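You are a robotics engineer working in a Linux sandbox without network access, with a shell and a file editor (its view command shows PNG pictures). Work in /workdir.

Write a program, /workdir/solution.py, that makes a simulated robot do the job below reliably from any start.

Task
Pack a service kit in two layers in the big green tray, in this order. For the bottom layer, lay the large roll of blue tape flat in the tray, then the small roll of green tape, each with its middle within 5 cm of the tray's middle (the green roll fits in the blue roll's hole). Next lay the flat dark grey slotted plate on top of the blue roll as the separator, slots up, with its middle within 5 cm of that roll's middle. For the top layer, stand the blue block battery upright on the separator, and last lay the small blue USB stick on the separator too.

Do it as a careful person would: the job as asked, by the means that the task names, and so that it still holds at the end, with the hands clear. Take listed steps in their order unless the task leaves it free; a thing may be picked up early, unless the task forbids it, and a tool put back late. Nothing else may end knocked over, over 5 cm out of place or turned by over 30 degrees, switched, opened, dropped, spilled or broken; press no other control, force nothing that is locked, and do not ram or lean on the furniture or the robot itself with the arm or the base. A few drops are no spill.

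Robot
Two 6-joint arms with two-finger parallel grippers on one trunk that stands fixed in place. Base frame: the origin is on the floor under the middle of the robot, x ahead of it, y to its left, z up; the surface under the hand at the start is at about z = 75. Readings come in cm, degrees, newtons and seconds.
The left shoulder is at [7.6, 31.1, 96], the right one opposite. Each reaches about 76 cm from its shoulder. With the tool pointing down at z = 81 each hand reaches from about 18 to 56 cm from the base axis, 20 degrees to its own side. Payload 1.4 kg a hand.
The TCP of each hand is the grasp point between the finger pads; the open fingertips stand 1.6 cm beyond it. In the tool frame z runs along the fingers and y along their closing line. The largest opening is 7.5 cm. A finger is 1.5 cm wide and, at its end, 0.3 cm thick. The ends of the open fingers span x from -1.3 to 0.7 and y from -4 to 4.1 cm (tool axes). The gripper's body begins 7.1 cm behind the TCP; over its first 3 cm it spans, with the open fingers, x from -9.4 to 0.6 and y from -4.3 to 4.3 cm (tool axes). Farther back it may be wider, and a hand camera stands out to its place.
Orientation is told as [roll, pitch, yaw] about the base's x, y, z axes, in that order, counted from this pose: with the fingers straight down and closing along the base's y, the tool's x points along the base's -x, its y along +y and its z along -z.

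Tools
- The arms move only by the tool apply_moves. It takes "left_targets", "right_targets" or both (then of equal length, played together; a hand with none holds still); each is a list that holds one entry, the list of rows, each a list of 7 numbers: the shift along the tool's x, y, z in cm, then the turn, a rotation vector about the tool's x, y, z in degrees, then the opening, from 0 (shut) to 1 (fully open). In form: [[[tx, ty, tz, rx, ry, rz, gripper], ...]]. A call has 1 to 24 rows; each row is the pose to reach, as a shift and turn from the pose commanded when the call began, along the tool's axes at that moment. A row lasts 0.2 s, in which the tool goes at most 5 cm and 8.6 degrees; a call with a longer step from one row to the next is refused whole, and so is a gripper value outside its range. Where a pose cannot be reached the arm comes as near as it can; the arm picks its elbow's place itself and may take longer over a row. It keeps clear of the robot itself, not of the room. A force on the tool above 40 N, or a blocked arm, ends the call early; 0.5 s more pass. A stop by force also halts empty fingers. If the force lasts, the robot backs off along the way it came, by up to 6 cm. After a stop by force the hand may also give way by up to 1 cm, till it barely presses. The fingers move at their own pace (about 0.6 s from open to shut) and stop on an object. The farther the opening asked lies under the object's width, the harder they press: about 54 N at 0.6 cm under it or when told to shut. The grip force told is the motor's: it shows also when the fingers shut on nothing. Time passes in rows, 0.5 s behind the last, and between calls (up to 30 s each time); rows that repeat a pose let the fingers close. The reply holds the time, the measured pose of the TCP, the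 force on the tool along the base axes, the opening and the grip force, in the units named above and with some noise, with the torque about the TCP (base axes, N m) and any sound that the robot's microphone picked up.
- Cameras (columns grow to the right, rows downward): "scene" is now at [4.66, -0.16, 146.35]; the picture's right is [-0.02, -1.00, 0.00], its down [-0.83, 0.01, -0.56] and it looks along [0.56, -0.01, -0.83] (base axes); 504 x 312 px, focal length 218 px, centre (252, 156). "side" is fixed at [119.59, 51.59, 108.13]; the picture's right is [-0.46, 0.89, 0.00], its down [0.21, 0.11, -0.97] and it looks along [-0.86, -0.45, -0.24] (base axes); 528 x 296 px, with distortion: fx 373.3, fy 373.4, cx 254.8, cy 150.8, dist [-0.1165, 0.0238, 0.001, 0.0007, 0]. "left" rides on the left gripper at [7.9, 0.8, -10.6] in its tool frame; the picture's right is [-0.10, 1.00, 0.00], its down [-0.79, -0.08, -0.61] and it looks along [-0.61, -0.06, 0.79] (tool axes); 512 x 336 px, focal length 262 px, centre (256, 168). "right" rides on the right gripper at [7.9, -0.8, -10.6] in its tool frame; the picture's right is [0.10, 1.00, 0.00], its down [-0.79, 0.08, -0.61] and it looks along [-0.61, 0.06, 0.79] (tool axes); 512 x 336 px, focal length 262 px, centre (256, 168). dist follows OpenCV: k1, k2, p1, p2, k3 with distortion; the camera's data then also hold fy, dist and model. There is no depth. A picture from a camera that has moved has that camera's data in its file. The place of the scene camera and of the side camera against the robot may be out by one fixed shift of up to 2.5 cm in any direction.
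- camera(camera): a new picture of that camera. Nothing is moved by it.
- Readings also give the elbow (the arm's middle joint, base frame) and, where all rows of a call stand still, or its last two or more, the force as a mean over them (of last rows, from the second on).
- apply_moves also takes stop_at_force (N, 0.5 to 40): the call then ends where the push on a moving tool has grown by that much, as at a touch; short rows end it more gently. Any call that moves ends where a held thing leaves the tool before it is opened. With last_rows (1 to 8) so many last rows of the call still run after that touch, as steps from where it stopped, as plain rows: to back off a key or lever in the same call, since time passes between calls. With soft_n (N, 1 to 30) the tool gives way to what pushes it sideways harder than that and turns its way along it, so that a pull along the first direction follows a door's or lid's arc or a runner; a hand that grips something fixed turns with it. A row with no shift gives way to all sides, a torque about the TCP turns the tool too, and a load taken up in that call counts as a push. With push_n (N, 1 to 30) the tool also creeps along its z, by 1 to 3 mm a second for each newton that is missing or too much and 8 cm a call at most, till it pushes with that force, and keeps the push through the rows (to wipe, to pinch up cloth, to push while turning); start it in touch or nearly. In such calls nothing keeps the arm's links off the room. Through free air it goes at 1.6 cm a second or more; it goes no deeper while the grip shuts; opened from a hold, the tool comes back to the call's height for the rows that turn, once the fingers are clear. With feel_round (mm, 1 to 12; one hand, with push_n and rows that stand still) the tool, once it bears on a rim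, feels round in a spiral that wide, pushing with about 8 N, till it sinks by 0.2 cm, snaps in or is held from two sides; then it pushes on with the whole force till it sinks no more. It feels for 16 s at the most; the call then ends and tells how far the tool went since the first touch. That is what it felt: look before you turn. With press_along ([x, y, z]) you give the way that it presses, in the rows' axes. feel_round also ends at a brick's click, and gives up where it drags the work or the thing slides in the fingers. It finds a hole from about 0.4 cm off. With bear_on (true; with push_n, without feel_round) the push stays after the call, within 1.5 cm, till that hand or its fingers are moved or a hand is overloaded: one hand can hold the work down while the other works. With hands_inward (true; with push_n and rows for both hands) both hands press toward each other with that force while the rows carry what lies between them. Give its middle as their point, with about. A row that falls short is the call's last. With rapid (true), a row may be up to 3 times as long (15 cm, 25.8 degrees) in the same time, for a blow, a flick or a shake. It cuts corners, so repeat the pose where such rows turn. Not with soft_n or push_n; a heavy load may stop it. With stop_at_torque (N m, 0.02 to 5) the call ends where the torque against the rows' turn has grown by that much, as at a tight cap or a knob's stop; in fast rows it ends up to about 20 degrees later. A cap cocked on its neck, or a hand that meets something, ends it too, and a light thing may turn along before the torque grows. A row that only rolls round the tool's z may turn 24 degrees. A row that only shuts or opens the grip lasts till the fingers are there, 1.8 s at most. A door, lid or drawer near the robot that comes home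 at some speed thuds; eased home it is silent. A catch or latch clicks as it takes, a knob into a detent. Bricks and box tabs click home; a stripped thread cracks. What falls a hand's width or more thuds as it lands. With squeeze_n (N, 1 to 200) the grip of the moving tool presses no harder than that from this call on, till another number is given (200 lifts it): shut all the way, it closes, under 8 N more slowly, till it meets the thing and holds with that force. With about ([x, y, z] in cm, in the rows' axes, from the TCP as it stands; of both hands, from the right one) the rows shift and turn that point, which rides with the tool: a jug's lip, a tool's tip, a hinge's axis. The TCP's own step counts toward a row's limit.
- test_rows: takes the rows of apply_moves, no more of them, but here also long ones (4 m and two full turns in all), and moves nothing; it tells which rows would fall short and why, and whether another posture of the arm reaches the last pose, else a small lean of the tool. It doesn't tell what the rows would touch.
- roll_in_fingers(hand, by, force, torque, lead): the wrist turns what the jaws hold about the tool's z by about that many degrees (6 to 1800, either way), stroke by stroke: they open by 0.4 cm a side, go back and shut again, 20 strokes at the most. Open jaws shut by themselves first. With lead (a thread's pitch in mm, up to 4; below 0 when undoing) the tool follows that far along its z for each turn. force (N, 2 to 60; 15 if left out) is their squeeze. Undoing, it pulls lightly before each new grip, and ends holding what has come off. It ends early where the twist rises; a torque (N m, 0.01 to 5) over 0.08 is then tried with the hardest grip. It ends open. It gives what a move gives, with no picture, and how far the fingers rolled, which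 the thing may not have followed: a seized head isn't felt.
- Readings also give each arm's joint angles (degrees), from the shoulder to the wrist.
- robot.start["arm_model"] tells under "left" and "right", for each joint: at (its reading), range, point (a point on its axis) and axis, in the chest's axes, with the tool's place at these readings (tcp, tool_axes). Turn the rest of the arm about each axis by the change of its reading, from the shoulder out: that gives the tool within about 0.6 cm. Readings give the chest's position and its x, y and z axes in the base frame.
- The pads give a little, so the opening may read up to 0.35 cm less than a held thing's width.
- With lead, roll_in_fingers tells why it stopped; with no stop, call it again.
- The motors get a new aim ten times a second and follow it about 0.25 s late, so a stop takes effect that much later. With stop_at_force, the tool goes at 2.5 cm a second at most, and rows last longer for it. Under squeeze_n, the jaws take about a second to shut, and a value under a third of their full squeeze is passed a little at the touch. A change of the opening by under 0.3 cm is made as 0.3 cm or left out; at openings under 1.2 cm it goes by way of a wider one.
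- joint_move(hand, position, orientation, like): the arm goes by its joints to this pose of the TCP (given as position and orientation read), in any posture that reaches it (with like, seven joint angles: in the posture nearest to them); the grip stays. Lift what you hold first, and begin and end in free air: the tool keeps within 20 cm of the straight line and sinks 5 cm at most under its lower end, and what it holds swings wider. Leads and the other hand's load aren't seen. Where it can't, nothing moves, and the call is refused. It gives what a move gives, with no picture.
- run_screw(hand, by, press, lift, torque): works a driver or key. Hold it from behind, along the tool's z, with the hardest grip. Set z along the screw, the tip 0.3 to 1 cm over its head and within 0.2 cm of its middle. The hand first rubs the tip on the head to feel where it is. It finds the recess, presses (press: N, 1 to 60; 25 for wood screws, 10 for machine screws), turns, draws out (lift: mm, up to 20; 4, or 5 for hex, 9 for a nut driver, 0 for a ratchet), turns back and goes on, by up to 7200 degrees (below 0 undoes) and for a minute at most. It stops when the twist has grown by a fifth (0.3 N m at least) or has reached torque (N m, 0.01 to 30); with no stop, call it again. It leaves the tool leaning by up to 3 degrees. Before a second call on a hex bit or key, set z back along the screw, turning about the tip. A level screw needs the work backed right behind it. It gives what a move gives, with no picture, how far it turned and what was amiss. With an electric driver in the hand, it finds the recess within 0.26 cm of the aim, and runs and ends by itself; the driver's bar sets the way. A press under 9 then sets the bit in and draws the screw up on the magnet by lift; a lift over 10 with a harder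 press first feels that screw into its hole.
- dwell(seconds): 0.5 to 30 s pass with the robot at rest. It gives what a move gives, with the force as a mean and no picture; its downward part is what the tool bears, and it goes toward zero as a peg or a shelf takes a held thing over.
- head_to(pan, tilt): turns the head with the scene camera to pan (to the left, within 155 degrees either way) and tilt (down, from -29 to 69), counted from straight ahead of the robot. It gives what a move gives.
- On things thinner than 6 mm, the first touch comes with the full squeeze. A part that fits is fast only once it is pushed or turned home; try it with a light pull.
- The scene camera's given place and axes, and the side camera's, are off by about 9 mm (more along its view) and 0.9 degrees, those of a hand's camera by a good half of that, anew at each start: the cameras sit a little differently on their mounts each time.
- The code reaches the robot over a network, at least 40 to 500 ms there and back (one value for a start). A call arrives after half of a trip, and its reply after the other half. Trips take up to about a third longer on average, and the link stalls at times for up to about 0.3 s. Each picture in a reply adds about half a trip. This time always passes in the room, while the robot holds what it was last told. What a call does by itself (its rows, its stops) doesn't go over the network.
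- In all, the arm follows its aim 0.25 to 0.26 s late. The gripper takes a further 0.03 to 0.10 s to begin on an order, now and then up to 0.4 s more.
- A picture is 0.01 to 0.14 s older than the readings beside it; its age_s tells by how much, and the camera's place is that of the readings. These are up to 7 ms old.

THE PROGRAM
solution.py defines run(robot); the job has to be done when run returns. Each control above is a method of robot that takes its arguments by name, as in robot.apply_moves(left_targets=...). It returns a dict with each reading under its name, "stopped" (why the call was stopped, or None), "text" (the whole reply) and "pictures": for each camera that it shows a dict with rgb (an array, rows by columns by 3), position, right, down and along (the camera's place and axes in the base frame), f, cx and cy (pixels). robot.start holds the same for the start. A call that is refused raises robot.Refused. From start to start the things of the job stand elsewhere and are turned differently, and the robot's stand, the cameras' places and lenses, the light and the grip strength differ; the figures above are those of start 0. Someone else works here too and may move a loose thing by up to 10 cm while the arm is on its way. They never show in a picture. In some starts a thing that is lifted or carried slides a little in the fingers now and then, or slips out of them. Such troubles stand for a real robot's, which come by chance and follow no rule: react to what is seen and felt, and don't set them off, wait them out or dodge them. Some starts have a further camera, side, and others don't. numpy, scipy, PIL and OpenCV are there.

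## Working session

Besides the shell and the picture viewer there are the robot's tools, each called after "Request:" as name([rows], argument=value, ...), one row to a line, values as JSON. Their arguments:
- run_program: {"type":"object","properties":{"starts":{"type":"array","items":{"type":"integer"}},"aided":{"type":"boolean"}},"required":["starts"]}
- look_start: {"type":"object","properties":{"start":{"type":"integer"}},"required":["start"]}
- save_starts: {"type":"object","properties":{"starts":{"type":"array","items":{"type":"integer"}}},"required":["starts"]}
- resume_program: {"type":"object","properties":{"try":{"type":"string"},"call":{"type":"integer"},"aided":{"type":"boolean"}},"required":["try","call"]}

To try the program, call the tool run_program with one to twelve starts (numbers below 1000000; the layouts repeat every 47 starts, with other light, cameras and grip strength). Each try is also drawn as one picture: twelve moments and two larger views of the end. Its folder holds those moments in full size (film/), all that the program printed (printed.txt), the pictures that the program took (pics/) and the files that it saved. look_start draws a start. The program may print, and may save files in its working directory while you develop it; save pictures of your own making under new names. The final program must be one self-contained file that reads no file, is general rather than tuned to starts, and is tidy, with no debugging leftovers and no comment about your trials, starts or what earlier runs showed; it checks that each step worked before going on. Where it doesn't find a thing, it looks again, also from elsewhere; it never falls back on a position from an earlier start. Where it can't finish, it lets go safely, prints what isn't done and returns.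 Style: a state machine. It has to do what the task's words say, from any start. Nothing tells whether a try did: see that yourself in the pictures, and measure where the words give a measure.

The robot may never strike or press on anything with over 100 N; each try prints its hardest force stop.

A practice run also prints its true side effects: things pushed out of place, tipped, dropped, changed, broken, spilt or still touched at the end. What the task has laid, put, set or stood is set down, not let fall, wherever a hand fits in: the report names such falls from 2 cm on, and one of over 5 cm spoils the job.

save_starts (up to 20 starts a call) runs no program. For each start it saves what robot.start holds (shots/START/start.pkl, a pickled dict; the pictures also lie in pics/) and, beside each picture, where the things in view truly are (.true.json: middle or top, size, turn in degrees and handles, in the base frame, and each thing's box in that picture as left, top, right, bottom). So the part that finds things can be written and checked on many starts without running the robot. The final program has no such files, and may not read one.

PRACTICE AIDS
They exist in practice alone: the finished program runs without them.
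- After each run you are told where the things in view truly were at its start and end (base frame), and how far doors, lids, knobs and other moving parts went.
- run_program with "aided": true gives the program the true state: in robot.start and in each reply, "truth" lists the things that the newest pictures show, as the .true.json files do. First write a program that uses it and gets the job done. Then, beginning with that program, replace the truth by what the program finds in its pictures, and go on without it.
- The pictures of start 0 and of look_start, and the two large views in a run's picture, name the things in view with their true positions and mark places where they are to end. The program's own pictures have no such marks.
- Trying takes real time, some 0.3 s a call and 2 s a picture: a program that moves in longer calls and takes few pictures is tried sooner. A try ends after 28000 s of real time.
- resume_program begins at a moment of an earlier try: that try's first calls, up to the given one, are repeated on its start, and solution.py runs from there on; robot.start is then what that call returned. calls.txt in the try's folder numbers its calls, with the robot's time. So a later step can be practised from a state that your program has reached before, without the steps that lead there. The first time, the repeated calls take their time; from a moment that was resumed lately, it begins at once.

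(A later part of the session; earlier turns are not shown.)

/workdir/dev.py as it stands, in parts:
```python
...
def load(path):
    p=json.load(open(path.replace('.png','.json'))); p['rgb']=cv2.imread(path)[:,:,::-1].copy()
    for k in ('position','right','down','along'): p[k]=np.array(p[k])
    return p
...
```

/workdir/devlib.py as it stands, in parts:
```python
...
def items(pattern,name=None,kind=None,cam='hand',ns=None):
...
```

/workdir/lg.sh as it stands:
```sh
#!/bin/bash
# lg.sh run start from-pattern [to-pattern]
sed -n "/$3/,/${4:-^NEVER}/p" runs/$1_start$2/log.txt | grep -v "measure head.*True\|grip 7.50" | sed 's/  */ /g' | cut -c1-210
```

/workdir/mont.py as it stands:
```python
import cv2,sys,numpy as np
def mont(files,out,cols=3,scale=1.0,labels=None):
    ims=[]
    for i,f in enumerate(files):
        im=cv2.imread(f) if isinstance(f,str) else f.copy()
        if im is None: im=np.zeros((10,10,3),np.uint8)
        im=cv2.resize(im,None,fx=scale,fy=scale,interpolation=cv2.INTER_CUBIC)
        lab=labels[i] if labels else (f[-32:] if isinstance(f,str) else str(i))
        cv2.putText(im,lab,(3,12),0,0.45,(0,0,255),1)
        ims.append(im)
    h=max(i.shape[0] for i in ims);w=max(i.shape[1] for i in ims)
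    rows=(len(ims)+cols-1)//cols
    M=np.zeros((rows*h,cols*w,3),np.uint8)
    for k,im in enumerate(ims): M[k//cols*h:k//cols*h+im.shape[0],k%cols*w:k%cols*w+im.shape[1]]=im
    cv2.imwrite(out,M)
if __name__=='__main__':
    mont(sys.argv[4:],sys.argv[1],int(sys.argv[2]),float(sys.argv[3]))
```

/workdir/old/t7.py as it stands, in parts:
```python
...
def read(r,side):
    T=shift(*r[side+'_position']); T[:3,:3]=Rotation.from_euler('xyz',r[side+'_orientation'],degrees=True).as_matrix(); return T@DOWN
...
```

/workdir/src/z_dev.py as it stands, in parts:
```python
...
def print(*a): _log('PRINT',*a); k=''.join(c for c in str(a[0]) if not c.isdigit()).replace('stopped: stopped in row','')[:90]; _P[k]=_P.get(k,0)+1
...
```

```bash
cd /workdir && ./lg.sh 020 111 'INSPECT battery' 'INSPECT USB' | grep -v "SURVEY\|INSPECT\|RECOVER\|settle" | cut -c1-190; echo; ./lg.sh 020 101 'INSPECT green' 'CARRY green' | grep -v "SURVEY\|INSPECT\|RECOVER\|settle" | cut -c1-190
```

```text
[229] measure hand battery True 0.98/1.0/0.96/1 [ 51.31 -18.34 77.4 ] yaw 129 tilt 0 ERR [ 0.01 0.16 -0. ] yaw -1 truetilt 0
[229] PLAN battery
[229] plan right cost 2.81 lean 35.00 w 2.60 open 5.20 skew 0.00 q [ 12.5 36.19 107.03 2.81 77.04 -26.72] [ 37.52 61.81 49.6 32.98 81.83 -19.15] place [ 1.5 -1.75 2.9 ]
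[229] GRASP battery
[233] confirm battery True 1.00/1.0/0.95/0 [ 51.42 -18.56 77.4 ] yaw 131 tilt 0 ERR [ 0.12 -0.06 -0. ] yaw 1 truetilt 0
[237] grip 0.00 2.56
[237] CARRY battery
[240] SET_DOWN battery
[242] heldfit 1.00/0.6/0.87/0 d [ 16.19 -10.6 0.71 0. -0.01 -0.36] [53.3 6.94 84.24] yaw 146 tilt 20 ERR [-0.1 0.24 0.04] yaw 1 truetilt 0
[242] measure hand slotted plate True 0.98/0.5/0.55/2 [50.95 6.75 78.4 ] yaw 55 tilt 0 ERR [0.05 0.25 0. ] yaw -180 truetilt 0
[242] PRINT battery, set_down: the right arm does not reach there
[243] CARRY battery
[243] PRINT battery, carry: the right arm does not reach there
[244] CARRY battery
[247] STOP stopped in row 7 (right hand): the held thing left the tool; the commanded pose is now the measured one [25.77, 41.85, 100.28] [52.22, -17.22, 82.78] 7.46 0.00
[247] PRINT battery, carry: stopped in row 7 (right hand): the held thing left the tool; the commanded pose is now the measured one
[255] measure hand battery True 0.98/1.0/0.93/1 [ 48.44 -20.21 75.85] yaw 129 tilt 90 ERR [ 0.14 0.19 -0.05] yaw 1 truetilt 90
[255] PLAN battery
[255] plan right cost 8.12 lean 30.00 w 2.60 open 7.50 skew 36.00 q [ -1.65 43.64 107.04 19.23 62.55 101.01] [ 43.55 49.99 91.96 -23.12 107.22 4.83] place [ 3. -1.75 2.9 ]
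[255] GRASP battery
[260] confirm battery False 1.00/1.0/0.00/0 [ 48.58 -20.1 75.85] yaw 129 tilt 90 ERR [ 0.28 0.3 -0.05] yaw 1 truetilt 90
[260] PRINT battery, grasp: it is no longer where it was
[266] measure hand battery True 0.94/1.0/0.89/0 [ 48.89 -20.3 75.85] yaw 129 tilt 90 ERR [ 0.59 0.1 -0.05] yaw 1 truetilt 90
[266] PLAN battery
[266] tug cost 7.51 [ 50.7 -17.09 76.98] [-2.75 -4.76 0. ] lean 0.00 [16.99 64.61 53.67 59.46 91.61 -0.14]
[266] TUG battery
[270] confirm battery False 0.94/1.0/0.82/0 [ 48.6 -20.37 75.85] yaw 129 tilt 90 ERR [ 0.3 0.03 -0.05] yaw 1 truetilt 90
[270] PRINT battery, tug: it is no longer where it was
[277] measure hand battery True 0.97/1.0/0.91/0 [ 48.65 -20.22 75.85] yaw 129 tilt 90 ERR [ 0.35 0.18 -0.05] yaw 1 truetilt 90
[277] PLAN battery
[277] tug cost 8.81 [ 48.75 -17.15 76.98] [-0. -5.5 0. ] lean 0.00 [16.2 58.75 64.85 54.46 91.5 13.83]
[277] TUG battery
[281] confirm battery True 0.94/1.0/0.84/0 [ 48.54 -20.15 75.85] yaw 129 tilt 90 ERR [ 0.24 0.25 -0.05] yaw 1 truetilt 90
[293] touch [ 0.28 -0.78 -0.06 0.13 0.01 0.09]
[301] measure hand battery True 0.98/1.0/0.90/0 [ 47.93 -23.45 75.85] yaw 109 tilt 90 ERR [ 0.23 0.15 -0.05] yaw 0 truetilt 90
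[301] PLAN battery
[301] plan right cost 8.73 lean 45.00 w 2.60 open 5.20 skew 0.00 q [ 7.34 28.97 135.87 -31.12 83.26 -12.85] [ 54.49 77.8 32.52 66.8 136.56 -95.87] place [-3. -1.75 2.9 ]
[301] GRASP battery
[305] confirm battery True 1.00/1.0/0.85/0 [ 47.88 -23.53 75.85] yaw 109 tilt 90 ERR [ 0.18 0.07 -0.05] yaw 0 truetilt 90
[308] grip 0.00 2.56
[308] CARRY battery
[312] SET_DOWN battery
[314] heldfit 1.00/0.4/0.00/0 d [-2.55 -4.17 0.3 0.37 -0.22 -0.21] [50.79 3.05 84.09] yaw -125 tilt 4 ERR [0.19 0.15 0.29] yaw 1 truetilt 2
[314] measure hand slotted plate True 0.99/0.5/0.54/1 [50.84 6.73 78.4 ] yaw 56 tilt 0 ERR [-0.06 0.23 0. ] yaw -179 truetilt 0
[317] heldfit 1.00/0.4/0.00/0 d [-1.01 -1.1 -0.18 -0.03 -0.05 0. ] [50.6 3.26 82.44] yaw -124 tilt 2 ERR [ 0.3 -0.14 -0.16] yaw 1 truetilt 1
[317] measure hand slotted plate True 0.98/0.6/0.56/1 [51.04 6.63 78.4 ] yaw 55 tilt 0 ERR [0.14 0.13 0. ] yaw -180 truetilt 0
[323] touch [ 0.09 -0.03 -0.07 0.01 0.04 0.14]
[324] grip 4.13 4.13
[325] VERIFY battery
[330] measure hand slotted plate True 0.93/1.0/0.87/0 [51.07 6.75 78.4 ] yaw 56 tilt 0 ERR [0.17 0.25 0. ] yaw -179 truetilt 0
[330] measure hand battery True 0.98/1.0/0.92/0 [50.57 3.39 81.3 ] yaw -124 tilt 0 ERR [0.17 0.19 0. ] yaw 1 truetilt 0
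[377] measure hand battery True 1.00/1.0/0.94/0 [50.21 4.19 79.75] yaw -88 tilt 90 ERR [ 0.11 0.09 -0.05] yaw 1 truetilt 90
[377] PLAN battery
[382] measure hand battery True 1.00/1.0/0.94/0 [49.79 3.82 79.75] yaw -88 tilt 90 ERR [-0.31 -0.28 -0.05] yaw 1 truetilt 90
[382] plan left cost 8.55 lean 52.50 w 2.60 open 6.14 skew 12.00 q [ 35.98 37.54 110.69 -17.58 112.34 16.8 ] [ 42.59 59.57 67.41 44.79 128.53 -103.67] place [-1.5 -1.75 2.9 ]
[382] GRASP battery
[386] confirm battery True 1.00/0.9/0.91/0 [49.88 3.84 79.75] yaw -88 tilt 90 ERR [-0.22 -0.26 -0.05] yaw 1 truetilt 90
[389] grip 0.00 2.56
[389] CARRY battery
[393] SET_DOWN battery
[395] heldfit 1.00/0.7/0.67/0 d [ 0.77 -3.03 -0.09 0.14 0.03 -0.01] [53.82 6.14 84.35] yaw 126 tilt 3 ERR [-0.08 -0.06 0.15] yaw -1 truetilt 1
[395] measure hand slotted plate True 0.97/0.7/0.55/0 [51.39 7.1 78.4 ] yaw 96 tilt 0 ERR [-0.21 -0.2 0. ] yaw -180 truetilt 0
[399] heldfit 1.00/0.7/0.69/0 d [ 0.15 -0.48 0.28 -0. -0. 0.05] [53.33 5.84 82.53] yaw 126 tilt 1 ERR [-0.07 -0.06 0.13] yaw -1 truetilt 4
[399] measure hand slotted plate True 0.96/0.6/0.55/0 [51.41 7.15 78.4 ] yaw 96 tilt 0 ERR [-0.19 -0.15 0. ] yaw -180 truetilt 0
[407] touch [-0.34 -0.33 0.03 0.15 -0.21 0.14]
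[408] grip 4.13 4.13
[409] VERIFY battery
[414] measure hand slotted plate True 0.94/0.6/0.70/1 [51.47 7.23 78.4 ] yaw 96 tilt 0 ERR [-0.13 -0.07 0. ] yaw -180 truetilt 0
[414] measure hand battery True 0.98/1.0/0.81/0 [53.23 5.52 81.3 ] yaw 128 tilt 0 ERR [-0.07 -0.08 0. ] yaw 2 truetilt 0
[414] measure hand USB stick True 1.00/1.0/0.93/0 [47.88 8.31 79.35] yaw 42 tilt 0 ERR [-0.22 -0.19 -0.05] yaw 0 truetilt 0

[58] measure hand green roll True 0.99/1.0/1.00/0 [33.29 24.2 75.95] yaw 0 tilt 0 ERR [ 0.09 -0.2 0.05] yaw 38 truetilt 0
[58] PLAN green roll
[58] plan left cost 0.06 lean 15.00 w 1.40 open 3.00 skew 0.00 q [ 6.68 13.37 141.8 6.81 90.02 5.36] [34.57 52.47 73.82 35.62 89.17 2.17] place [-0. 0. -0.3]
[58] GRASP green roll
[62] confirm green roll False none [33.29 24.2 75.95] yaw 0 tilt 0 ERR [-6.21 1.5 0.05] yaw 30 truetilt 0
[62] PRINT green roll, grasp: it is no longer where it was
[69] measure hand green roll True 0.97/1.0/1.00/0 [39.55 22.43 75.95] yaw 0 tilt 0 ERR [ 0.05 -0.27 0.05] yaw 30 truetilt 0
[69] PLAN green roll
[69] plan left cost 0.07 lean 15.00 w 1.40 open 3.00 skew 0.00 q [ 8.59 24.12 125.69 12.22 90.64 7.11] [34.61 52.57 73.74 35.58 89.34 2.23] place [-0. 0. -0.3]
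[69] GRASP green roll
[73] confirm green roll True 1.00/0.9/0.93/0 [39.52 22.66 75.95] yaw 0 tilt 0 ERR [ 0.02 -0.04 0.05] yaw 30 truetilt 0
[76] grip 0.00 1.48
[76] CARRY green roll
[90] measure hand green roll True 0.77/1.0/1.00/2 [46.45 0.06 76.35] yaw 0 tilt 0 ERR [ 0.15 -0.34 0.05] yaw 80 truetilt 0
[93] measure hand green roll True 0.95/1.0/0.99/0 [46.65 0.45 76.35] yaw -0 tilt 0 ERR [0.35 0.05 0.05] yaw 80 truetilt 0
[93] PLAN green roll
[93] PRINT green roll, plan: there is no way to get at it
[98] measure hand green roll True 0.70/1.0/0.91/0 [45.64 0.83 78.27] yaw 2 tilt 11 ERR [-0.66 0.43 1.97] yaw 82 truetilt 0
[98] PLAN green roll
[98] plan left cost 0.96 lean 15.74 w 1.40 open 3.00 skew 0.00 q [38.28 51.54 69.84 42.39 97.75 -7.77] [34.74 52.12 73.87 35.61 89.47 2.18] place [-0. 0. -0.3]
[98] GRASP green roll
[102] confirm green roll False 1.00/1.0/0.95/0 [46.68 0.46 76.35] yaw 3 tilt 0 ERR [0.38 0.06 0.05] yaw 83 truetilt 0
[102] PRINT green roll, grasp: it is no longer where it was
[109] measure hand green roll True 0.66/1.0/0.76/0 [44.43 0.3 79.76] yaw 3 tilt 15 ERR [-1.87 -0.1 3.46] yaw 83 truetilt 0
[109] PLAN green roll
[109] plan left cost 0.35 lean 8.90 w 1.40 open 3.00 skew 0.00 q [43.57 55.88 59.34 54.88 94.18 -2.1 ] [40.57 49.02 80.43 27.53 91.46 7.5 ] place [-0. 0. -0.3]
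[109] GRASP green roll
[113] confirm green roll False 1.00/1.0/0.93/0 [46.65 0.26 76.35] yaw 2 tilt 0 ERR [ 0.35 -0.14 0.05] yaw 82 truetilt 0
[113] PRINT green roll, grasp: it is no longer where it was
[122] measure hand green roll True 0.75/1.0/0.98/0 [46.51 0.15 76.35] yaw -0 tilt 0 ERR [ 0.21 -0.25 0.05] yaw 80 truetilt 0
[125] measure hand green roll True 0.94/1.0/0.99/0 [46.67 0.46 76.35] yaw -0 tilt 0 ERR [0.37 0.06 0.05] yaw 80 truetilt 0
[130] measure hand slotted plate True 1.00/0.9/0.91/0 [ 38.5 -36.73 75.5 ] yaw -45 tilt 0 ERR [ 0.1 -0.03 -0. ] yaw -180 truetilt 0
[130] PLAN slotted plate
[130] plan right cost 1.50 lean 10.00 w 4.80 open 6.70 skew 0.00 q [-12.6 29.71 118.67 23.09 95.51 31.43] [36.87 61.32 52.9 55.76 90.32 0.31] place [-0. 0. 1.75]
[130] GRASP slotted plate
[134] confirm slotted plate True 0.99/0.7/0.66/0 [ 38.4 -36.89 75.5 ] yaw -45 tilt 0 ERR [ 0. -0.19 0. ] yaw -180 truetilt 0
[141] touch [-0.17 -0.03 0.13 -0.02 -0.02 0.07]
[142] grip 0.00 4.82
[142] CARRY slotted plate
[146] DROPPED at [ 45.92 -27.09 87.51]
[146] PRINT slotted plate, carry: DROP
[153] measure hand slotted plate True 1.00/0.9/0.87/1 [ 46.2 -27.16 75.5 ] yaw -19 tilt 0 ERR [ 0.1 -0.06 -0. ] yaw 179 truetilt 0
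[153] PLAN slotted plate
[153] plan right cost 1.43 lean 10.00 w 4.80 open 6.70 skew 0.00 q [ 3.65 41.49 97.7 31.25 94.03 21.08] [37.02 61.18 53.3 55.2 90.27 -0.83] place [-0. 0. 1.75]
[153] GRASP slotted plate
[157] confirm slotted plate True 0.99/0.6/0.68/1 [ 46.13 -27.07 75.5 ] yaw -19 tilt 0 ERR [0.03 0.03 0. ] yaw 179 truetilt 0
[163] touch [-0.18 0.89 -0.24 -0.16 -0.02 0.11]
[164] grip 0.00 4.82
[164] CARRY slotted plate
[167] SET_DOWN slotted plate
[169] heldfit 0.93/0.7/0.59/0 d [ 0.25 -0.1 0.26 -0.02 -0.01 -0. ] [46.18 -0.17 81.46] yaw 36 tilt 0 ERR [-0.12 0.33 0.26] yaw 179 truetilt 0
[172] heldfit 0.93/0.7/0.59/0 d [ 0. 0.01 -0.02 -0. -0. -0. ] [46.1 -0.08 79.59] yaw 37 tilt 0 ERR [-0.2 0.42 0.29] yaw 179 truetilt 0
[179] touch [ 0.4 -0.28 0.31 0.16 0.24 0.25]
[180] grip 6.42 6.41
[181] VERIFY slotted plate
[186] measure hand slotted plate True 0.96/0.9/0.88/0 [46.63 -0.24 78.4 ] yaw 36 tilt 0 ERR [ 0.33 -0.04 0. ] yaw 178 truetilt 0
[191] measure hand battery False none [ 72.94 -44.02 77.4 ]
[194] measure hand battery True 0.89/1.0/0.73/1 [ 56.41 -23.01 77.4 ] yaw 81 tilt 0 ERR [ 0.01 -0.01 0. ] yaw -179 truetilt 0
[194] PLAN battery
[194] plan right cost 1.35 lean 20.00 w 2.60 open 5.20 skew 0.00 q [ 8.56 52.78 71.81 36.18 95.6 15.24] [38.2 56.32 56.06 47.52 90.25 0.25] place [3. 1.75 2.9 ]
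[194] GRASP battery
[198] confirm battery True 0.97/1.0/0.59/0 [ 56.43 -22.84 77.4 ] yaw 80 tilt 0 ERR [ 0.03 0.16 -0. ] yaw 180 truetilt 0
[201] grip 0.00 2.58
[201] CARRY battery
[204] SET_DOWN battery
[206] heldfit 0.94/0.5/0.84/0 d [-0.24 -0.12 0.56 0.14 0.07 -0.11] [48.29 2.94 84.52] yaw 126 tilt 0 ERR [-0.01 0.44 0.02] yaw 178 truetilt 1
[206] measure hand slotted plate True 0.99/0.4/0.48/1 [46.3 0.13 78.4 ] yaw 37 tilt 0 ERR [-0. 0.33 0. ] yaw 179 truetilt 0
[213] heldfit 0.94/0.5/0.85/0 d [-0.08 0.08 -0.11 -0.02 -0.02 -0.01] [47.71 3.4 82.92] yaw 127 tilt 0 ERR [0.11 0.3 0.02] yaw 179 truetilt 1
[213] measure hand slotted plate True 0.98/0.4/0.51/0 [46.32 0.07 78.4 ] yaw 37 tilt 0 ERR [0.02 0.27 0. ] yaw 179 truetilt 0
[219] touch [ 0.11 -0.15 -0.08 -0.12 0.01 0.21]
[220] grip 4.18 4.17
[221] VERIFY battery
[226] measure hand slotted plate True 0.94/0.6/0.63/0 [46.24 -0.17 78.4 ] yaw 37 tilt 0 ERR [-0.06 0.03 0. ] yaw 179 truetilt 0
[226] measure hand battery True 1.00/1.0/0.85/0 [47.48 3.03 81.3 ] yaw 127 tilt 0 ERR [-0.02 0.03 0. ] yaw 179 truetilt 0
[231] measure hand USB stick True 1.00/1.0/0.90/0 [ 59.75 -22.81 75.45] yaw -89 tilt 0 ERR [-0.15 -0.21 0.05] yaw -1 truetilt 0
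[231] PLAN USB stick
[231] plan right cost 3.16 lean 25.00 w 1.76 open 6.57 skew 24.00 q [ 5. 66.11 50.65 50.21 67.4 -60.64] [ 40.61 47.2 77.3 46.27 112.89 68.37] place [-2.77 0.65 0.95]
[231] GRASP USB stick
[235] confirm USB stick True 0.90/1.0/0.92/0 [ 59.79 -22.65 75.45] yaw -89 tilt 0 ERR [-0.11 -0.05 0.05] yaw -1 truetilt 0
[242] touch [ 0.05 0.45 -0.03 -0.12 -0.01 -0.14]
[243] grip 0.00 1.68
[243] CARRY USB stick
[246] SET_DOWN USB stick
[248] heldfit 0.93/0.3/0.61/0 d [ 0.06 -0.01 -0.52 -0.02 -0.01 0.06] [43.76 -1.16 82.96] yaw 149 tilt 1 ERR [0.36 0.04 0.16] yaw -1 truetilt 2
[248] measure hand slotted plate True 0.93/0.5/0.35/0 [46.55 -0.07 78.4 ] yaw 37 tilt 0 ERR [0.25 0.13 0. ] yaw 179 truetilt 0
[251] heldfit 0.93/0.3/0.71/0 d [ 4.27 6.04 -0.74 -0.19 0.09 0.02] [43.75 -1.06 80.58] yaw 149 tilt 8 ERR [0.25 0.04 0.38] yaw -1 truetilt 2
[251] measure hand slotted plate True 0.91/0.5/0.35/0 [46.51 -0.13 78.4 ] yaw 37 tilt 0 ERR [0.21 0.07 0. ] yaw 179 truetilt 0
[260] touch [-0.23 -1.04 0.68 0.22 0.1 0.51]
[261] grip 3.28 3.28
[262] VERIFY USB stick
[267] measure hand slotted plate True 0.95/0.8/0.75/1 [46.41 -0.25 78.4 ] yaw 37 tilt 0 ERR [0.11 0.05 0. ] yaw 179 truetilt 0
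[267] measure hand battery True 1.00/1.0/0.87/0 [47.57 2.92 81.3 ] yaw 126 tilt 0 ERR [0.17 0.02 0. ] yaw 178 truetilt 0
[267] measure hand USB stick True 1.00/1.0/0.97/0 [44.02 -1.55 79.35] yaw 152 tilt 0 ERR [ 0.12 0.15 -0.05] yaw -1 truetilt 0
[269] FINISH USB stick
[269] cal [ 0. 0.13 0.24 3.04 1.67 1.51 -0.31]
[269] cal [ 0. 0.05 0.01 0.26 0.3 0.12 -0.14]
[269] final green tray [45.93 -0.01 78.5 ] yaw -1 tilt 0 ERR [ 0.13 -0.61 0. ] yaw 180 truetilt 0
[269] final blue roll [46.09 -0. 76.65] yaw -16 tilt 0 ERR [ 0.39 -0.2 0.05] yaw 174 truetilt 0
[269] final green roll [46.67 0.46 76.35] yaw -0 tilt 0 ERR [0.37 0.06 0.05] yaw 80 truetilt 0
[269] final slotted plate [46.41 -0.25 78.4 ] yaw 37 tilt 0 ERR [0.11 0.05 0. ] yaw 179 truetilt 0
[269] final battery [47.57 2.92 81.3 ] yaw 126 tilt 0 ERR [0.17 0.02 0. ] yaw 178 truetilt 0
[269] final USB stick [44.02 -1.55 79.35] yaw 152 tilt 0 ERR [ 0.12 0.15 -0.05] yaw -1 truetilt 0
[269] cpu 42.10
```

```bash
cd /workdir && ./lg.sh 020 111 'INSPECT USB' 'PLAN battery' | grep -v "SURVEY\|INSPECT\|RECOVER" | cut -c1-190; cat devlib.py; ls *.py
```

```text
[335] measure hand USB stick True 1.00/1.0/0.90/0 [ 67.83 -19.59 75.45] yaw -46 tilt 0 ERR [-0.07 0.11 0.05] yaw 1 truetilt 0
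[335] PLAN USB stick
[335] plan right cost 4.01 lean 35.00 w 1.76 open 7.43 skew 36.00 q [ 13.43 71.35 43.66 30.4 105.24 15.64] [ 47.62 56.79 62.68 29.36 112.03 27.45] place [0.49 3.01 0.95]
[335] GRASP USB stick
[339] confirm USB stick True 1.00/1.0/0.99/0 [ 67.72 -19.5 75.45] yaw -46 tilt 0 ERR [-0.18 0.2 0.05] yaw 1 truetilt 0
[340] settle [0.05 0.06 0.23]
[341] settle [ 0.14 0.06 -0.1 ]
[346] touch [-0.15 0.09 -0. 0.19 0.03 -0.17]
[347] grip 0.00 1.66
[347] CARRY USB stick
[350] SET_DOWN USB stick
[352] heldfit 1.00/0.3/0.78/0 d [ 0.15 -0.5 -0.14 -0.12 -0.06 -0.07] [48.84 9.11 83.1 ] yaw 10 tilt 1 ERR [-0.26 0.21 0.2 ] yaw 0 truetilt 2
[352] measure hand slotted plate True 0.95/0.6/0.58/0 [50.92 6.83 78.4 ] yaw 55 tilt 0 ERR [0.02 0.33 0. ] yaw -180 truetilt 0
[356] settle [-0.02 0.04 -0.06]
[358] heldfit 1.00/0.3/0.76/0 d [ 0.08 -0.3 -0.07 0.01 0. -0.01] [48.76 8.9 80.61] yaw 10 tilt 0 ERR [-0.24 0.2 0.21] yaw 0 truetilt 1
[358] measure hand slotted plate True 0.90/0.7/0.59/0 [50.9 6.78 78.4 ] yaw 56 tilt 0 ERR [0. 0.28 0. ] yaw -179 truetilt 0
[360] settle [ 0.02 0. -0.08]
[363] touch [-0.02 -0.07 -0.03 0.04 0.05 0.17]
[364] grip 3.26 3.26
[365] VERIFY USB stick
[370] measure hand slotted plate True 0.97/0.8/0.72/1 [51.88 7.33 78.4 ] yaw 96 tilt 0 ERR [0.28 0.03 0. ] yaw -180 truetilt 0
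[370] measure hand battery True 0.97/1.0/0.97/0 [50.52 4.22 79.75] yaw -88 tilt 90 ERR [ 0.42 0.12 -0.05] yaw 1 truetilt 90
[370] measure hand USB stick True 1.00/1.0/0.93/0 [48.34 8.58 79.35] yaw 43 tilt 0 ERR [ 0.24 0.08 -0.05] yaw 1 truetilt 0
[377] measure hand battery True 1.00/1.0/0.94/0 [50.21 4.19 79.75] yaw -88 tilt 90 ERR [ 0.11 0.09 -0.05] yaw 1 truetilt 90
[377] PLAN battery
[419] measure hand USB stick True 1.00/1.0/0.91/1 [47.9 8.35 79.35] yaw 41 tilt 0 ERR [-0.2 -0.15 -0.05] yaw -1 truetilt 0
[419] PLAN USB stick
[419] plan left cost 3.05 lean 25.00 w 5.80 open 7.50 skew 0.00 q [ 26.14 39.92 91.38 25.65 82.35 -20.14] [27.63 41.13 89.4 25.14 86.9 -9.83] place [0.49 3.01 0.95]
[419] GRASP USB stick
[423] confirm USB stick True 1.00/1.0/0.86/0 [47.79 8.66 79.35] yaw 43 tilt 0 ERR [-0.31 0.16 -0.05] yaw 1 truetilt 0
[424] settle [-0.06 0.07 -0.03]
[425] settle [ 0.16 -0.05 0.08]
[427] touch [ 0.21 0.58 -0.3 -0.17 0.04 -0.19]
[428] grip 0.00 5.66
[428] CARRY USB stick
[431] SET_DOWN USB stick
[433] heldfit 0.97/0.9/0.78/0 d [-0.16 0.27 0.19 0.03 0.03 -0.04] [48.71 7.55 82.77] yaw 51 tilt 1 ERR [-0.49 0.05 -0.03] yaw 0 truetilt 1
[433] measure hand slotted plate True 0.94/0.6/0.54/2 [51.44 6.84 78.4 ] yaw 96 tilt 0 ERR [-0.16 -0.46 -0. ] yaw -180 truetilt 0
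[435] settle [0.01 0.08 0.15]
[437] heldfit 1.00/0.9/0.68/0 d [-0.08 -0.01 -0.35 -0.02 0.02 0.01] [48.36 6.95 80.41] yaw 51 tilt 0 ERR [-0.54 0.05 0.41] yaw -0 truetilt 0
[437] measure hand slotted plate True 0.95/0.7/0.52/0 [51.42 6.89 78.4 ] yaw 96 tilt 0 ERR [-0.18 -0.41 0. ] yaw -180 truetilt 0
[441] settle [ 0.02 -0.05 0.18]
[449] touch [-0.8 -1.44 0.1 0.26 -0.19 0.33]
[450] grip 7.26 7.26
[451] VERIFY USB stick
[456] measure hand slotted plate True 0.98/0.7/0.62/1 [51.1 7. 78.4] yaw 96 tilt 0 ERR [-0.2 -0.1 0. ] yaw 180 truetilt 0
[456] measure hand battery True 0.97/1.0/0.92/0 [52.89 5.36 81.3 ] yaw 127 tilt 0 ERR [-0.11 -0.04 0. ] yaw 1 truetilt 0
[456] measure hand USB stick True 1.00/1.0/0.88/0 [48.78 6.58 79.35] yaw 52 tilt 0 ERR [-0.12 -0.02 -0.05] yaw 1 truetilt 0
[458] FINISH USB stick
[458] cal [-0.03 0.13 0.09 -0.37 -2.03 -0.62 -0.05]
[458] cal [ 0. 0.39 0.26 1.77 -2.08 4.29 -0.22]
[458] final green tray [52.46 8.05 78.5 ] yaw 3 tilt 0 ERR [ 0.26 -0.25 0. ] yaw -180 truetilt 0
[458] final blue roll [50.89 6.44 76.65] yaw -42 tilt 0 ERR [-0.21 -0.06 0.05] yaw -128 truetilt 0
[458] final green roll [51.16 6.81 76.35] yaw 3 tilt 0 ERR [-0.24 -0.09 0.05] yaw 131 truetilt 0
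[458] final slotted plate [51.1 7. 78.4] yaw 96 tilt 0 ERR [-0.2 -0.1 0. ] yaw 180 truetilt 0
[458] final battery [52.89 5.36 81.3 ] yaw 127 tilt 0 ERR [-0.11 -0.04 0. ] yaw 1 truetilt 0
[458] final USB stick [48.78 6.58 79.35] yaw 52 tilt 0 ERR [-0.12 -0.02 -0.05] yaw 1 truetilt 0
[458] cpu 126.74
import glob,pickle,json,time
for f in sorted(glob.glob('src/[a-y]_*.py')): exec(compile(open(f).read(),f,'exec'))
from mont import mont
np.set_printoptions(precision=2,suppress=True,linewidth=200)
NAMES={'masking tape':BLUE_ROLL,'insulating tape':GREEN_ROLL,'memory tray':PLATE,'pass tray':TRAY,'block battery':BATTERY,'usb stick':STICK}
def truth(s):
    tr={t['name']:shift(*t['centre'])@turn(Z,t['yaw']) for f in glob.glob(f'shots/{s}/pics/000_*.true.json') for t in json.load(open(f))['things'] if t['name'] in NAMES}
    for n in tr: tr[n][2,3]=75+NAMES[n].half[2]
    return tr
def overlay(v,pairs,S=1.25):
    im=cv2.resize(np.clip(v.rgb*(.6+.4*v.clear[...,None]),0,255).astype(np.uint8)[:,:,::-1],None,fx=S,fy=S,interpolation=cv2.INTER_CUBIC)
    for sh,T in pairs:
        E=sh.edges((inverse(T)@v.camera)[:3,3],True); P,_,o,f=match_edges(v,E,T,2)
        for u,oo,ff in zip(v.project(P),o,f): cv2.circle(im,tuple((((u+.5)*S-.5)*16).astype(int)),12,(0,255,255) if ff and abs(oo)<1.3 else (0,0,255),-1,cv2.LINE_AA,4)
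    return im
def _read(r,side):
    T=shift(*r[side+'_position']); T[:3,:3]=Rotation.from_euler('xyz',r[side+'_orientation'],degrees=True).as_matrix(); return T@DOWN
def _mount(side): return shift(7.95,-.79*MIRROR[side],-10.63)@turn(Z,90-5.6*MIRROR[side])@turn(X,-37.75)
def _calib(pic,side):
    return fit(View(pic,_mount(side),Calibration([.4,.4,.4,.5,.5,.5])),Fingers(7.51),np.eye(4),np.zeros(6)).camera
def _jac(side,T):
    q=joints_for(side,T)[0]; T0=tool_at(side,q); return np.array([difference(T0,t) for t in tool_at(side,q+.1*np.eye(6))]).T*10
def _handview(pic,r,side,M,cal):
    T=_read(r,side); j=_jac(side,T); j[3:]-=_jac(side,shift(42,-30*MIRROR[side],85)@DOWN)[3:]; E=np.c_[j,np.eye(6)[:,3:]]
    T=nudge(E@cal.errors,T[:3,3])@T; v=View(pic,T@M,cal,E,T[:3,3])
    for sg in (-1,1): v.hide(apply(T,finger_points(np.vstack([FINGER_FRONT,FINGER_BACK]),r[side+'_grip_width'],sg)))
    v.hide(apply(T,box_points([5,6,.5])+[-4.4,0,-7.1]))
    return v
def _headview(pic):
    C=np.eye(4); C[:3]=np.array([pic[k] for k in('right','down','along','position')]).T
    return View(pic,C,Calibration([.7,.7,.7,1.5,1.5,1.5]))
SHAPE={'blue roll':BLUE_ROLL,'green roll':GREEN_ROLL,'slotted plate':PLATE,'green tray':TRAY,'battery':BATTERY,'USB stick':STICK}
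def items(pattern,name=None,kind=None,cam='hand',ns=None):
    for d in sorted(glob.glob('runs/'+pattern)):
        try: ds=pickle.load(open(d+'/ds.pkl','rb'))
        except FileNotFoundError: continue
        rec=pickle.load(open(d+'/rec.pkl','rb')); last=None
        for e in ds:
            if (name and e['name']!=name) or (kind and e['kind']!=kind) or (cam and (cam=='head')!=(len(e['doubt'])==6)) or (ns and e['n'] not in ns) or last==(e['n'],e['name'],e['kind']): continue
            last=(e['n'],e['name'],e['kind']); k=e['n']
            while not rec[k][2].get('pictures'): k-=1
            pic=list(rec[k][2]['pictures'].values())[0]; c=Calibration(np.ones(len(e['doubt']))); c.doubt=e["doubt"].copy(); c.drift*=0; c.doubt[-1,-1]+=.07*(len(c.doubt)==7 and d<"runs/009")
            v=View(pic,e['camera'],c,e['effect'],e['pivot']); v.clear=np.unpackbits(e['clear'])[:v.clear.size].reshape(v.clear.shape).copy()
            t=e['truth'].get(e['name']); e.setdefault('radius',15); e=dict(e,view=v,tag=f"{d[5:].replace('_start','.')}#{e['n']}",true=shift(*t['centre'])@turn(Z,t['yaw']) if t else None)
            b=Bench()
            for th in [b.tray]+b.kit: th.pose,th.packed,th.handled=e['known'][th.name]
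            e['bench']=b; e['thing']=[th for th in [b.tray]+b.kit if th.name==e['name']][0]
            yield e
def zoom(v,sh,T,R=60,S=3):
    im=overlay(v,[(sh,T)],S); u=(np.clip(v.project(T[:3,3]),0,[511,335])*S).astype(int); r=int(R*S)
    return np.ascontiguousarray(np.pad(im,((r,r),(r,r),(0,0)))[u[1]:u[1]+2*r,u[0]:u[0]+2*r])
def show(*pairs,cols=2,name=None,kind=None,cam='hand',S=1.25):
    ims=[];labs=[]
    for pat,ns in pairs:
        for e in items(pat,name,kind,cam,ns=ns):
            ims.append(overlay(e['view'],[(e['thing'].shape,e['guesses'][0])],S)); labs.append(e['tag']+' '+e['name'])
    mont(ims,'v/a.png',cols,1.0,labs)
def refit(e,standard=None,count=6):
    b,t,v=e['bench'],e['thing'],e['view']; m=b.mask(v,t); g=b.guesses(m,t,e['guesses'][0],e['radius'],count)
    tr=[(x,RESTING,0) for x in g+[b.below(t,e['guesses'][0])]]+([(x,TUMBLED,.12) for x in g+[e['guesses'][0]]] if t.handled else [])
    r=best_fit(m,t.shape,tr,standard or t.shape.standard,True)
    if r: r.colour=ColourMatch(m,t.shape).scores(r.pose[None])[0]; v.camera=r.camera
    return r
calls.py
dev.py
devlib.py
ed.py
exp1.py
exp2.py
exp3.py
exp4.py
fake.py
mont.py
moved.py
replay.py
solution.py
t1.py
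t10.py
t11.py
t12.py
t13.py
t14.py
t15.py
t16.py
t17.py
t18.py
t19.py
t2.py
t20.py
t21.py
t22.py
t22b.py
t23.py
t24.py
t25.py
t26.py
t27.py
t3.py
t4.py
t5.py
t6.py
t7.py
t8.py
t9.py
tab.py
tab2.py
tch.py
tdn.py
tr.py
```

View /workdir/runs/020_start111/film.png

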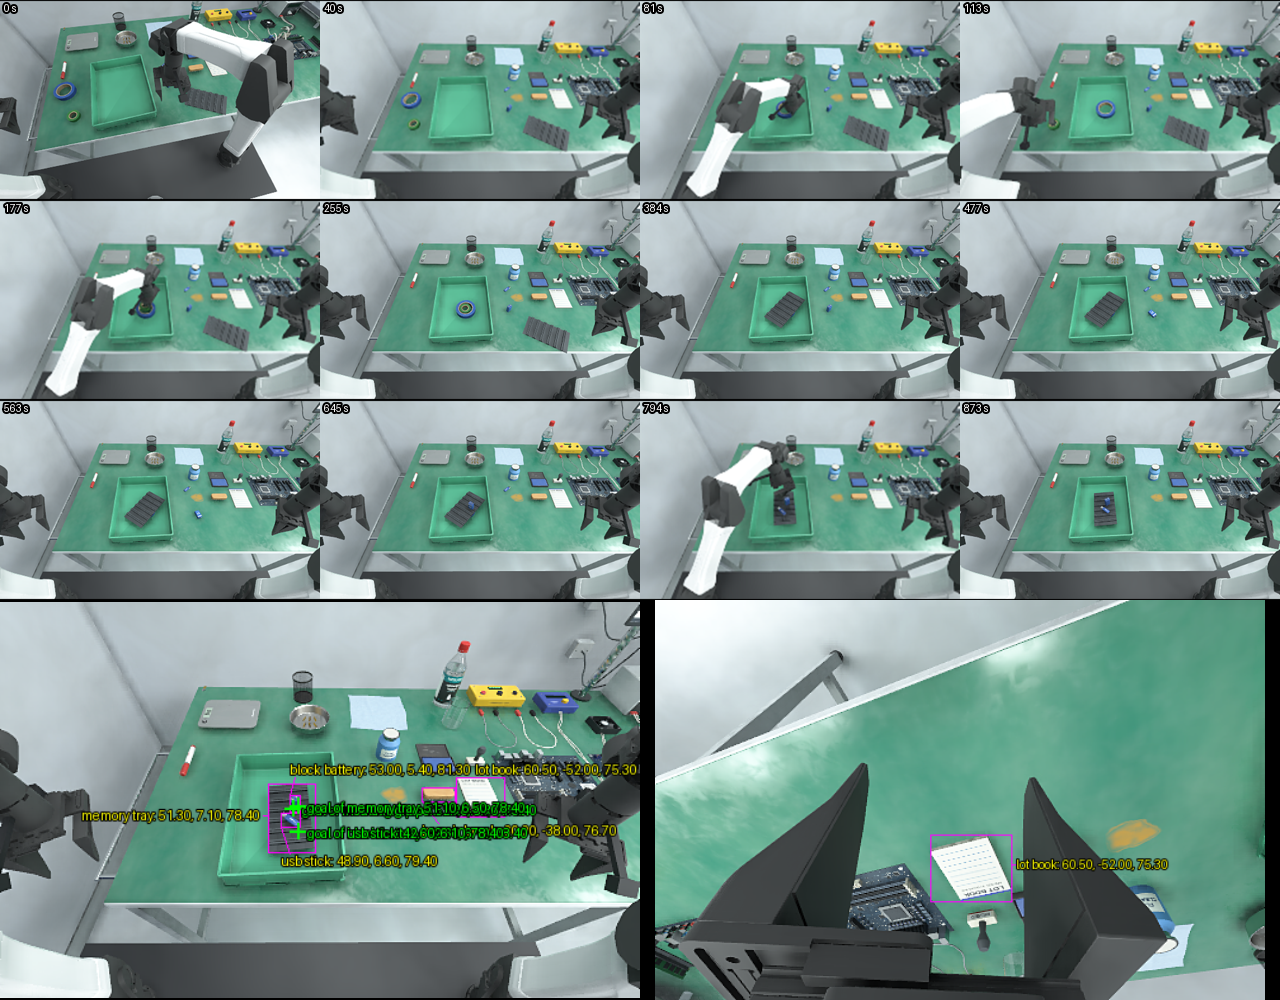

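```bash
cd /workdir && cat calls.py; python3 calls.py 020 111 356 371 right 'memory tray'; python3 calls.py 020 111 360 371 right 'usb stick'; python3 calls.py 020 111 360 371 right 'block battery'; sed -n 356,372p runs/020_start111/calls.txt | cut -c1-200; ls runs/020_start111/pics | wc -l
```

```text
import pickle,numpy as np,sys
np.set_printoptions(precision=1,suppress=True,linewidth=200)
rec=pickle.load(open(f'runs/{sys.argv[1]}_start{sys.argv[2]}/rec.pkl','rb')); s=sys.argv[5]
for n in range(int(sys.argv[3]),int(sys.argv[4])):
    c=rec[n]; r=c[2]
    if s+'_position' in r: print(n,c[0][:5],[(len(v[0]),np.round(v[0][-1][:3],1).tolist()) for k,v in c[1].items() if 'targets' in k],r[s+'_position'],r[s+'_orientation'],r[s+'_wrist_force'],r[s+'_grip_width'],[(t['centre'],t['yaw'],t.get('tilt')) for t in r.get('truth') or [] if t['name']==sys.argv[6]])
356 apply [(2, [-0.1, 0.2, -0.1])] [47.8, 9.5, 82.64] [-3.6, -37.1, 15.1] [-4.0, -5.6, 0.0] 1.66 [([50.9, 6.5, 78.4], -125.0, 0)]
357 dwell [] [47.8, 9.5, 82.64] [-3.6, -37.1, 15.1] [-5.0, -5.6, 0.1] 1.66 [([50.9, 6.5, 78.4], -125.0, 0)]
359 apply [(2, [0.4, 0.1, 0.5])] [47.85, 9.59, 82.29] [-3.4, -37.4, 14.9] [1.3, 1.1, 2.2] 1.66 [([50.9, 6.5, 78.4], -125.0, 0)]
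360 apply [(2, [0.2, -0.0, 0.1])] [47.71, 9.53, 82.1] [-3.3, -37.0, 15.1] [-0.4, -0.3, 1.6] 1.66 [([50.9, 6.5, 78.4], -125.0, 0)]
361 apply [(1, [0.1, 0.0, 0.2])] [47.66, 9.45, 81.7] [-3.6, -36.7, 15.3] [-2.3, -2.2, 0.7] 1.66 [([50.9, 6.5, 78.4], -125.0, 0)]
362 apply [(1, [0.1, 0.0, 0.2])] [47.71, 9.53, 81.58] [-3.5, -36.8, 15.2] [-1.4, -2.0, 2.3] 1.66 [([50.9, 6.5, 78.4], -125.0, 0)]
363 apply [(1, [0.1, 0.0, 0.2])] [47.77, 9.58, 81.59] [-3.3, -37.0, 15.1] [-1.0, -0.3, 2.5] 1.66 [([50.9, 6.5, 78.4], -125.0, 0)]
364 apply [(4, [0.0, 0.0, 0.0])] [47.98, 9.79, 81.55] [-2.5, -37.7, 14.4] [1.9, 0.3, 1.2] 3.26 [([51.6, 7.3, 78.4], -84.0, 0)]
365 apply [(5, [-1.5, -0.1, -2.0])] [47.53, 9.3, 82.14] [-4.1, -35.8, 15.4] [-0.5, -2.6, -1.7] 3.26 [([51.6, 7.3, 78.4], -84.0, 0)]
366 apply [(6, [-3.2, -0.6, -4.6])] [47.4, 9.08, 87.54] [-4.7, -34.9, 15.8] [-0.9, -1.4, -2.2] 3.26 [([51.6, 7.3, 78.4], -84.0, 0)]
367 apply [(9, [1.3, -3.1, -5.7])] [43.75, 5.38, 91.5] [-3.7, -21.0, 46.7] [-0.1, -0.7, -2.5] 3.26 [([51.6, 7.3, 78.4], -84.0, 0)]
368 apply [(4, [0.0, 0.0, 0.0])] [43.85, 5.41, 91.89] [-3.7, -21.5, 46.6] [3.9, 5.3, 0.5] 7.46 [([51.6, 7.3, 78.4], -84.0, 0)]
369 dwell [] [43.85, 5.41, 91.9] [-3.7, -21.5, 46.6] [5.1, 4.5, 1.2] 7.46 [([51.6, 7.3, 78.4], -84.0, 0)]
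360 apply [(2, [0.2, -0.0, 0.1])] [47.71, 9.53, 82.1] [-3.3, -37.0, 15.1] [-0.4, -0.3, 1.6] 1.66 [([48.9, 8.8, 79.9], 10.0, 1)]
361 apply [(1, [0.1, 0.0, 0.2])] [47.66, 9.45, 81.7] [-3.6, -36.7, 15.3] [-2.3, -2.2, 0.7] 1.66 [([48.8, 8.7, 79.5], 10.0, 1)]
362 apply [(1, [0.1, 0.0, 0.2])] [47.71, 9.53, 81.58] [-3.5, -36.8, 15.2] [-1.4, -2.0, 2.3] 1.66 [([48.9, 8.8, 79.4], 10.0, 1)]
363 apply [(1, [0.1, 0.0, 0.2])] [47.77, 9.58, 81.59] [-3.3, -37.0, 15.1] [-1.0, -0.3, 2.5] 1.66 [([49.0, 8.8, 79.4], 10.0, 1)]
364 apply [(4, [0.0, 0.0, 0.0])] [47.98, 9.79, 81.55] [-2.5, -37.7, 14.4] [1.9, 0.3, 1.2] 3.26 [([48.3, 8.8, 79.4], 44.0, 0)]
365 apply [(5, [-1.5, -0.1, -2.0])] [47.53, 9.3, 82.14] [-4.1, -35.8, 15.4] [-0.5, -2.6, -1.7] 3.26 [([48.1, 8.5, 79.4], 42.0, 0)]
366 apply [(6, [-3.2, -0.6, -4.6])] [47.4, 9.08, 87.54] [-4.7, -34.9, 15.8] [-0.9, -1.4, -2.2] 3.26 [([48.1, 8.5, 79.4], 42.0, 0)]
367 apply [(9, [1.3, -3.1, -5.7])] [43.75, 5.38, 91.5] [-3.7, -21.0, 46.7] [-0.1, -0.7, -2.5] 3.26 [([48.1, 8.5, 79.4], 42.0, 0)]
368 apply [(4, [0.0, 0.0, 0.0])] [43.85, 5.41, 91.89] [-3.7, -21.5, 46.6] [3.9, 5.3, 0.5] 7.46 [([48.1, 8.5, 79.4], 42.0, 0)]
369 dwell [] [43.85, 5.41, 91.9] [-3.7, -21.5, 46.6] [5.1, 4.5, 1.2] 7.46 [([48.1, 8.5, 79.4], 42.0, 0)]
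360 apply [(2, [0.2, -0.0, 0.1])] [47.71, 9.53, 82.1] [-3.3, -37.0, 15.1] [-0.4, -0.3, 1.6] 1.66 [([50.4, 3.2, 81.3], -125.0, 0)]
361 apply [(1, [0.1, 0.0, 0.2])] [47.66, 9.45, 81.7] [-3.6, -36.7, 15.3] [-2.3, -2.2, 0.7] 1.66 [([50.4, 3.2, 81.3], -125.0, 0)]
362 apply [(1, [0.1, 0.0, 0.2])] [47.71, 9.53, 81.58] [-3.5, -36.8, 15.2] [-1.4, -2.0, 2.3] 1.66 [([50.4, 3.2, 81.3], -125.0, 0)]
363 apply [(1, [0.1, 0.0, 0.2])] [47.77, 9.58, 81.59] [-3.3, -37.0, 15.1] [-1.0, -0.3, 2.5] 1.66 [([50.4, 3.2, 81.3], -125.0, 0)]
364 apply [(4, [0.0, 0.0, 0.0])] [47.98, 9.79, 81.55] [-2.5, -37.7, 14.4] [1.9, 0.3, 1.2] 3.26 [([50.1, 4.1, 79.8], -89.0, 90)]
365 apply [(5, [-1.5, -0.1, -2.0])] [47.53, 9.3, 82.14] [-4.1, -35.8, 15.4] [-0.5, -2.6, -1.7] 3.26 [([50.1, 4.1, 79.8], -89.0, 90)]
366 apply [(6, [-3.2, -0.6, -4.6])] [47.4, 9.08, 87.54] [-4.7, -34.9, 15.8] [-0.9, -1.4, -2.2] 3.26 [([50.1, 4.1, 79.8], -89.0, 90)]
367 apply [(9, [1.3, -3.1, -5.7])] [43.75, 5.38, 91.5] [-3.7, -21.0, 46.7] [-0.1, -0.7, -2.5] 3.26 [([50.1, 4.1, 79.8], -89.0, 90)]
368 apply [(4, [0.0, 0.0, 0.0])] [43.85, 5.41, 91.89] [-3.7, -21.5, 46.6] [3.9, 5.3, 0.5] 7.46 [([50.1, 4.1, 79.8], -89.0, 90)]
369 dwell [] [43.85, 5.41, 91.9] [-3.7, -21.5, 46.6] [5.1, 4.5, 1.2] 7.46 [([50.1, 4.1, 79.8], -89.0, 90)]
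356 686.3 s apply_moves
357 687.8 s dwell
358 688.0 s camera
359 690.3 s apply_moves
360 691.4 s apply_moves
361 692.4 s apply_moves
362 693.3 s apply_moves
363 694.3 s apply_moves
364 696.0 s apply_moves
365 697.8 s apply_moves
366 699.9 s apply_moves
367 702.4 s apply_moves
368 704.1 s apply_moves
369 705.7 s dwell
370 705.9 s camera
371 712.9 s apply_moves
372 714.0 s apply_moves
148
```

```bash
cd /workdir && cat > t28.py <<'EOF'
import glob,pickle,re,numpy as np
np.set_printoptions(precision=1,suppress=True,linewidth=200)
out=[]
for d in sorted(glob.glob('runs/01[2-9]_*')+glob.glob('runs/02*')):
    try: L=open(d+'/log.txt').read().split('\n'); rec=pickle.load(open(d+'/rec.pkl','rb'))
    except Exception: continue
    st={}
    for l in L:
        m=re.match(r'\[(\d+)\] ([A-Z_]+) (.*)',l)
        if m and m[2] not in('PRINT','STOP','DROPPED'): st[int(m[1])]=m[2]+' '+m[3]
    cur=None;last=None
    for n,c in enumerate(rec):
        r=c[2]
        if isinstance(r,dict):
            for t in r.get('truth') or []:
                if t['name']=='memory tray':
                    p=np.r_[t['centre'],t['yaw']]
                    if last is not None and cur and ('battery' in cur or 'USB' in cur):
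                        dd=p-last; dd[3]=(dd[3]+180)%360-180
                        if np.hypot(*dd[:2])>.55 or abs(dd[3])>3: print(d[5:],n,cur,c[0],[len(v[0]) for k,v in c[1].items() if 'targets' in k],dd)
                    last=p
        cur=st.get(n,cur)
EOF
python3 t28.py
```

```text
012_start20 225 SET_DOWN USB stick apply_moves [4] [ 0.7 -0.1  0.   1. ]
012_start24 252 SET_DOWN USB stick apply_moves [4] [ 0.4 -0.4  0.   3. ]
013_start34 295 CARRY USB stick apply_moves [11] [-1.  0.  0. -3.]
013_start34 350 CARRY battery apply_moves [8] [ 0.5 -0.1 -1.3  7. ]
013_start34 368 CARRY battery apply_moves [8] [ 0.5  0.  -1.3  7. ]
013_start34 408 SET_DOWN battery apply_moves [8] [0.3 0.3 1.3 4. ]
013_start34 412 SET_DOWN battery apply_moves [10] [-0.7 -0.5 -1.1 -5. ]
013_start34 415 CARRY battery apply_moves [7] [-0.2  0.3  0.   5. ]
013_start35 223 CARRY battery apply_moves [6] [ 1.1  1.8 -0.9 22. ]
013_start35 243 RECOVER battery apply_moves [4] [ 0.1  0.1  0.1 -5. ]
013_start35 244 RECOVER battery apply_moves [14] [ 0.1  0.4 -1.1  8. ]
013_start47 197 SET_DOWN battery apply_moves [4] [ 0.3 -0.1 -0.2  4. ]
013_start54 205 CARRY battery apply_moves [8] [-0.1  0.1 -1.1 -4. ]
013_start54 213 SET_DOWN battery apply_moves [3] [ 0.3  0.  -0.1 -4. ]
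013_start54 232 RECOVER battery apply_moves [16] [-0.7  0.2 -1.2 -5. ]
014_start34 926 TUG USB stick apply_moves [6] [ 0.1 -0.6  1.1  4. ]
014_start55 241 GRASP USB stick apply_moves [4] [ 0.7 -0.1  0.   2. ]
014_start57 155 CARRY battery apply_moves [3] [-0.4  0.5  0.  -6. ]
014_start57 394 SET_DOWN USB stick apply_moves [8] [-0.2 -0.4  0.  -6. ]
014_start59 255 TUG USB stick apply_moves [16] [-0.7  0.4  0.  -9. ]
014_start59 278 TUG USB stick apply_moves [16] [-0.4 -3.6 -1.2 34. ]
014_start59 352 TUG USB stick apply_moves [16] [ -1.    0.8  -0.2 -14. ]
014_start59 353 SURVEY USB stick apply_moves [13] [-0.1  0.   0.  -4. ]
014_start59 401 GRASP USB stick apply_moves [3] [-0.7 -0.7  0.6  5. ]
014_start59 403 GRASP USB stick apply_moves [3] [-0.6 -0.3 -0.2  5. ]
014_start59 411 GRASP USB stick apply_moves [4] [-1.3 -0.1 -0.2 -1. ]
016_start113 347 SET_DOWN USB stick apply_moves [4] [0. 0. 0. 4.]
016_start117 227 SET_DOWN USB stick apply_moves [7] [-0.2 -0.9  0.  -1. ]
017_start258 198 MAKE_ROOM USB stick apply_moves [13] [-1.2  0.5  0.  -1. ]
018_start117 283 MAKE_ROOM USB stick apply_moves [2] [-0.5  0.3  0.   0. ]
018_start117 285 MAKE_ROOM USB stick apply_moves [2] [-1.2  0.8  0.   0. ]
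018_start352 269 MAKE_ROOM USB stick apply_moves [2] [-1.2  0.6  0.   0. ]
018_start399 189 MAKE_ROOM USB stick apply_moves [2] [-0.7  0.4  0.   0. ]
018_start399 193 MAKE_ROOM USB stick apply_moves [2] [-0.6  0.4  0.   0. ]
018_start70 193 MAKE_ROOM USB stick apply_moves [2] [-1.1  0.7  0.   0. ]
018_start70 197 MAKE_ROOM USB stick apply_moves [2] [-0.8  0.7  0.   0. ]
019_start104 293 SET_DOWN USB stick apply_moves [4] [ 0.6 -0.3  0.   3. ]
020_start111 364 SET_DOWN USB stick apply_moves [4] [ 0.7  0.8  0.  41. ]
020_start112 360 SET_DOWN USB stick apply_moves [4] [-0.2 -0.2  0.   8. ]
```

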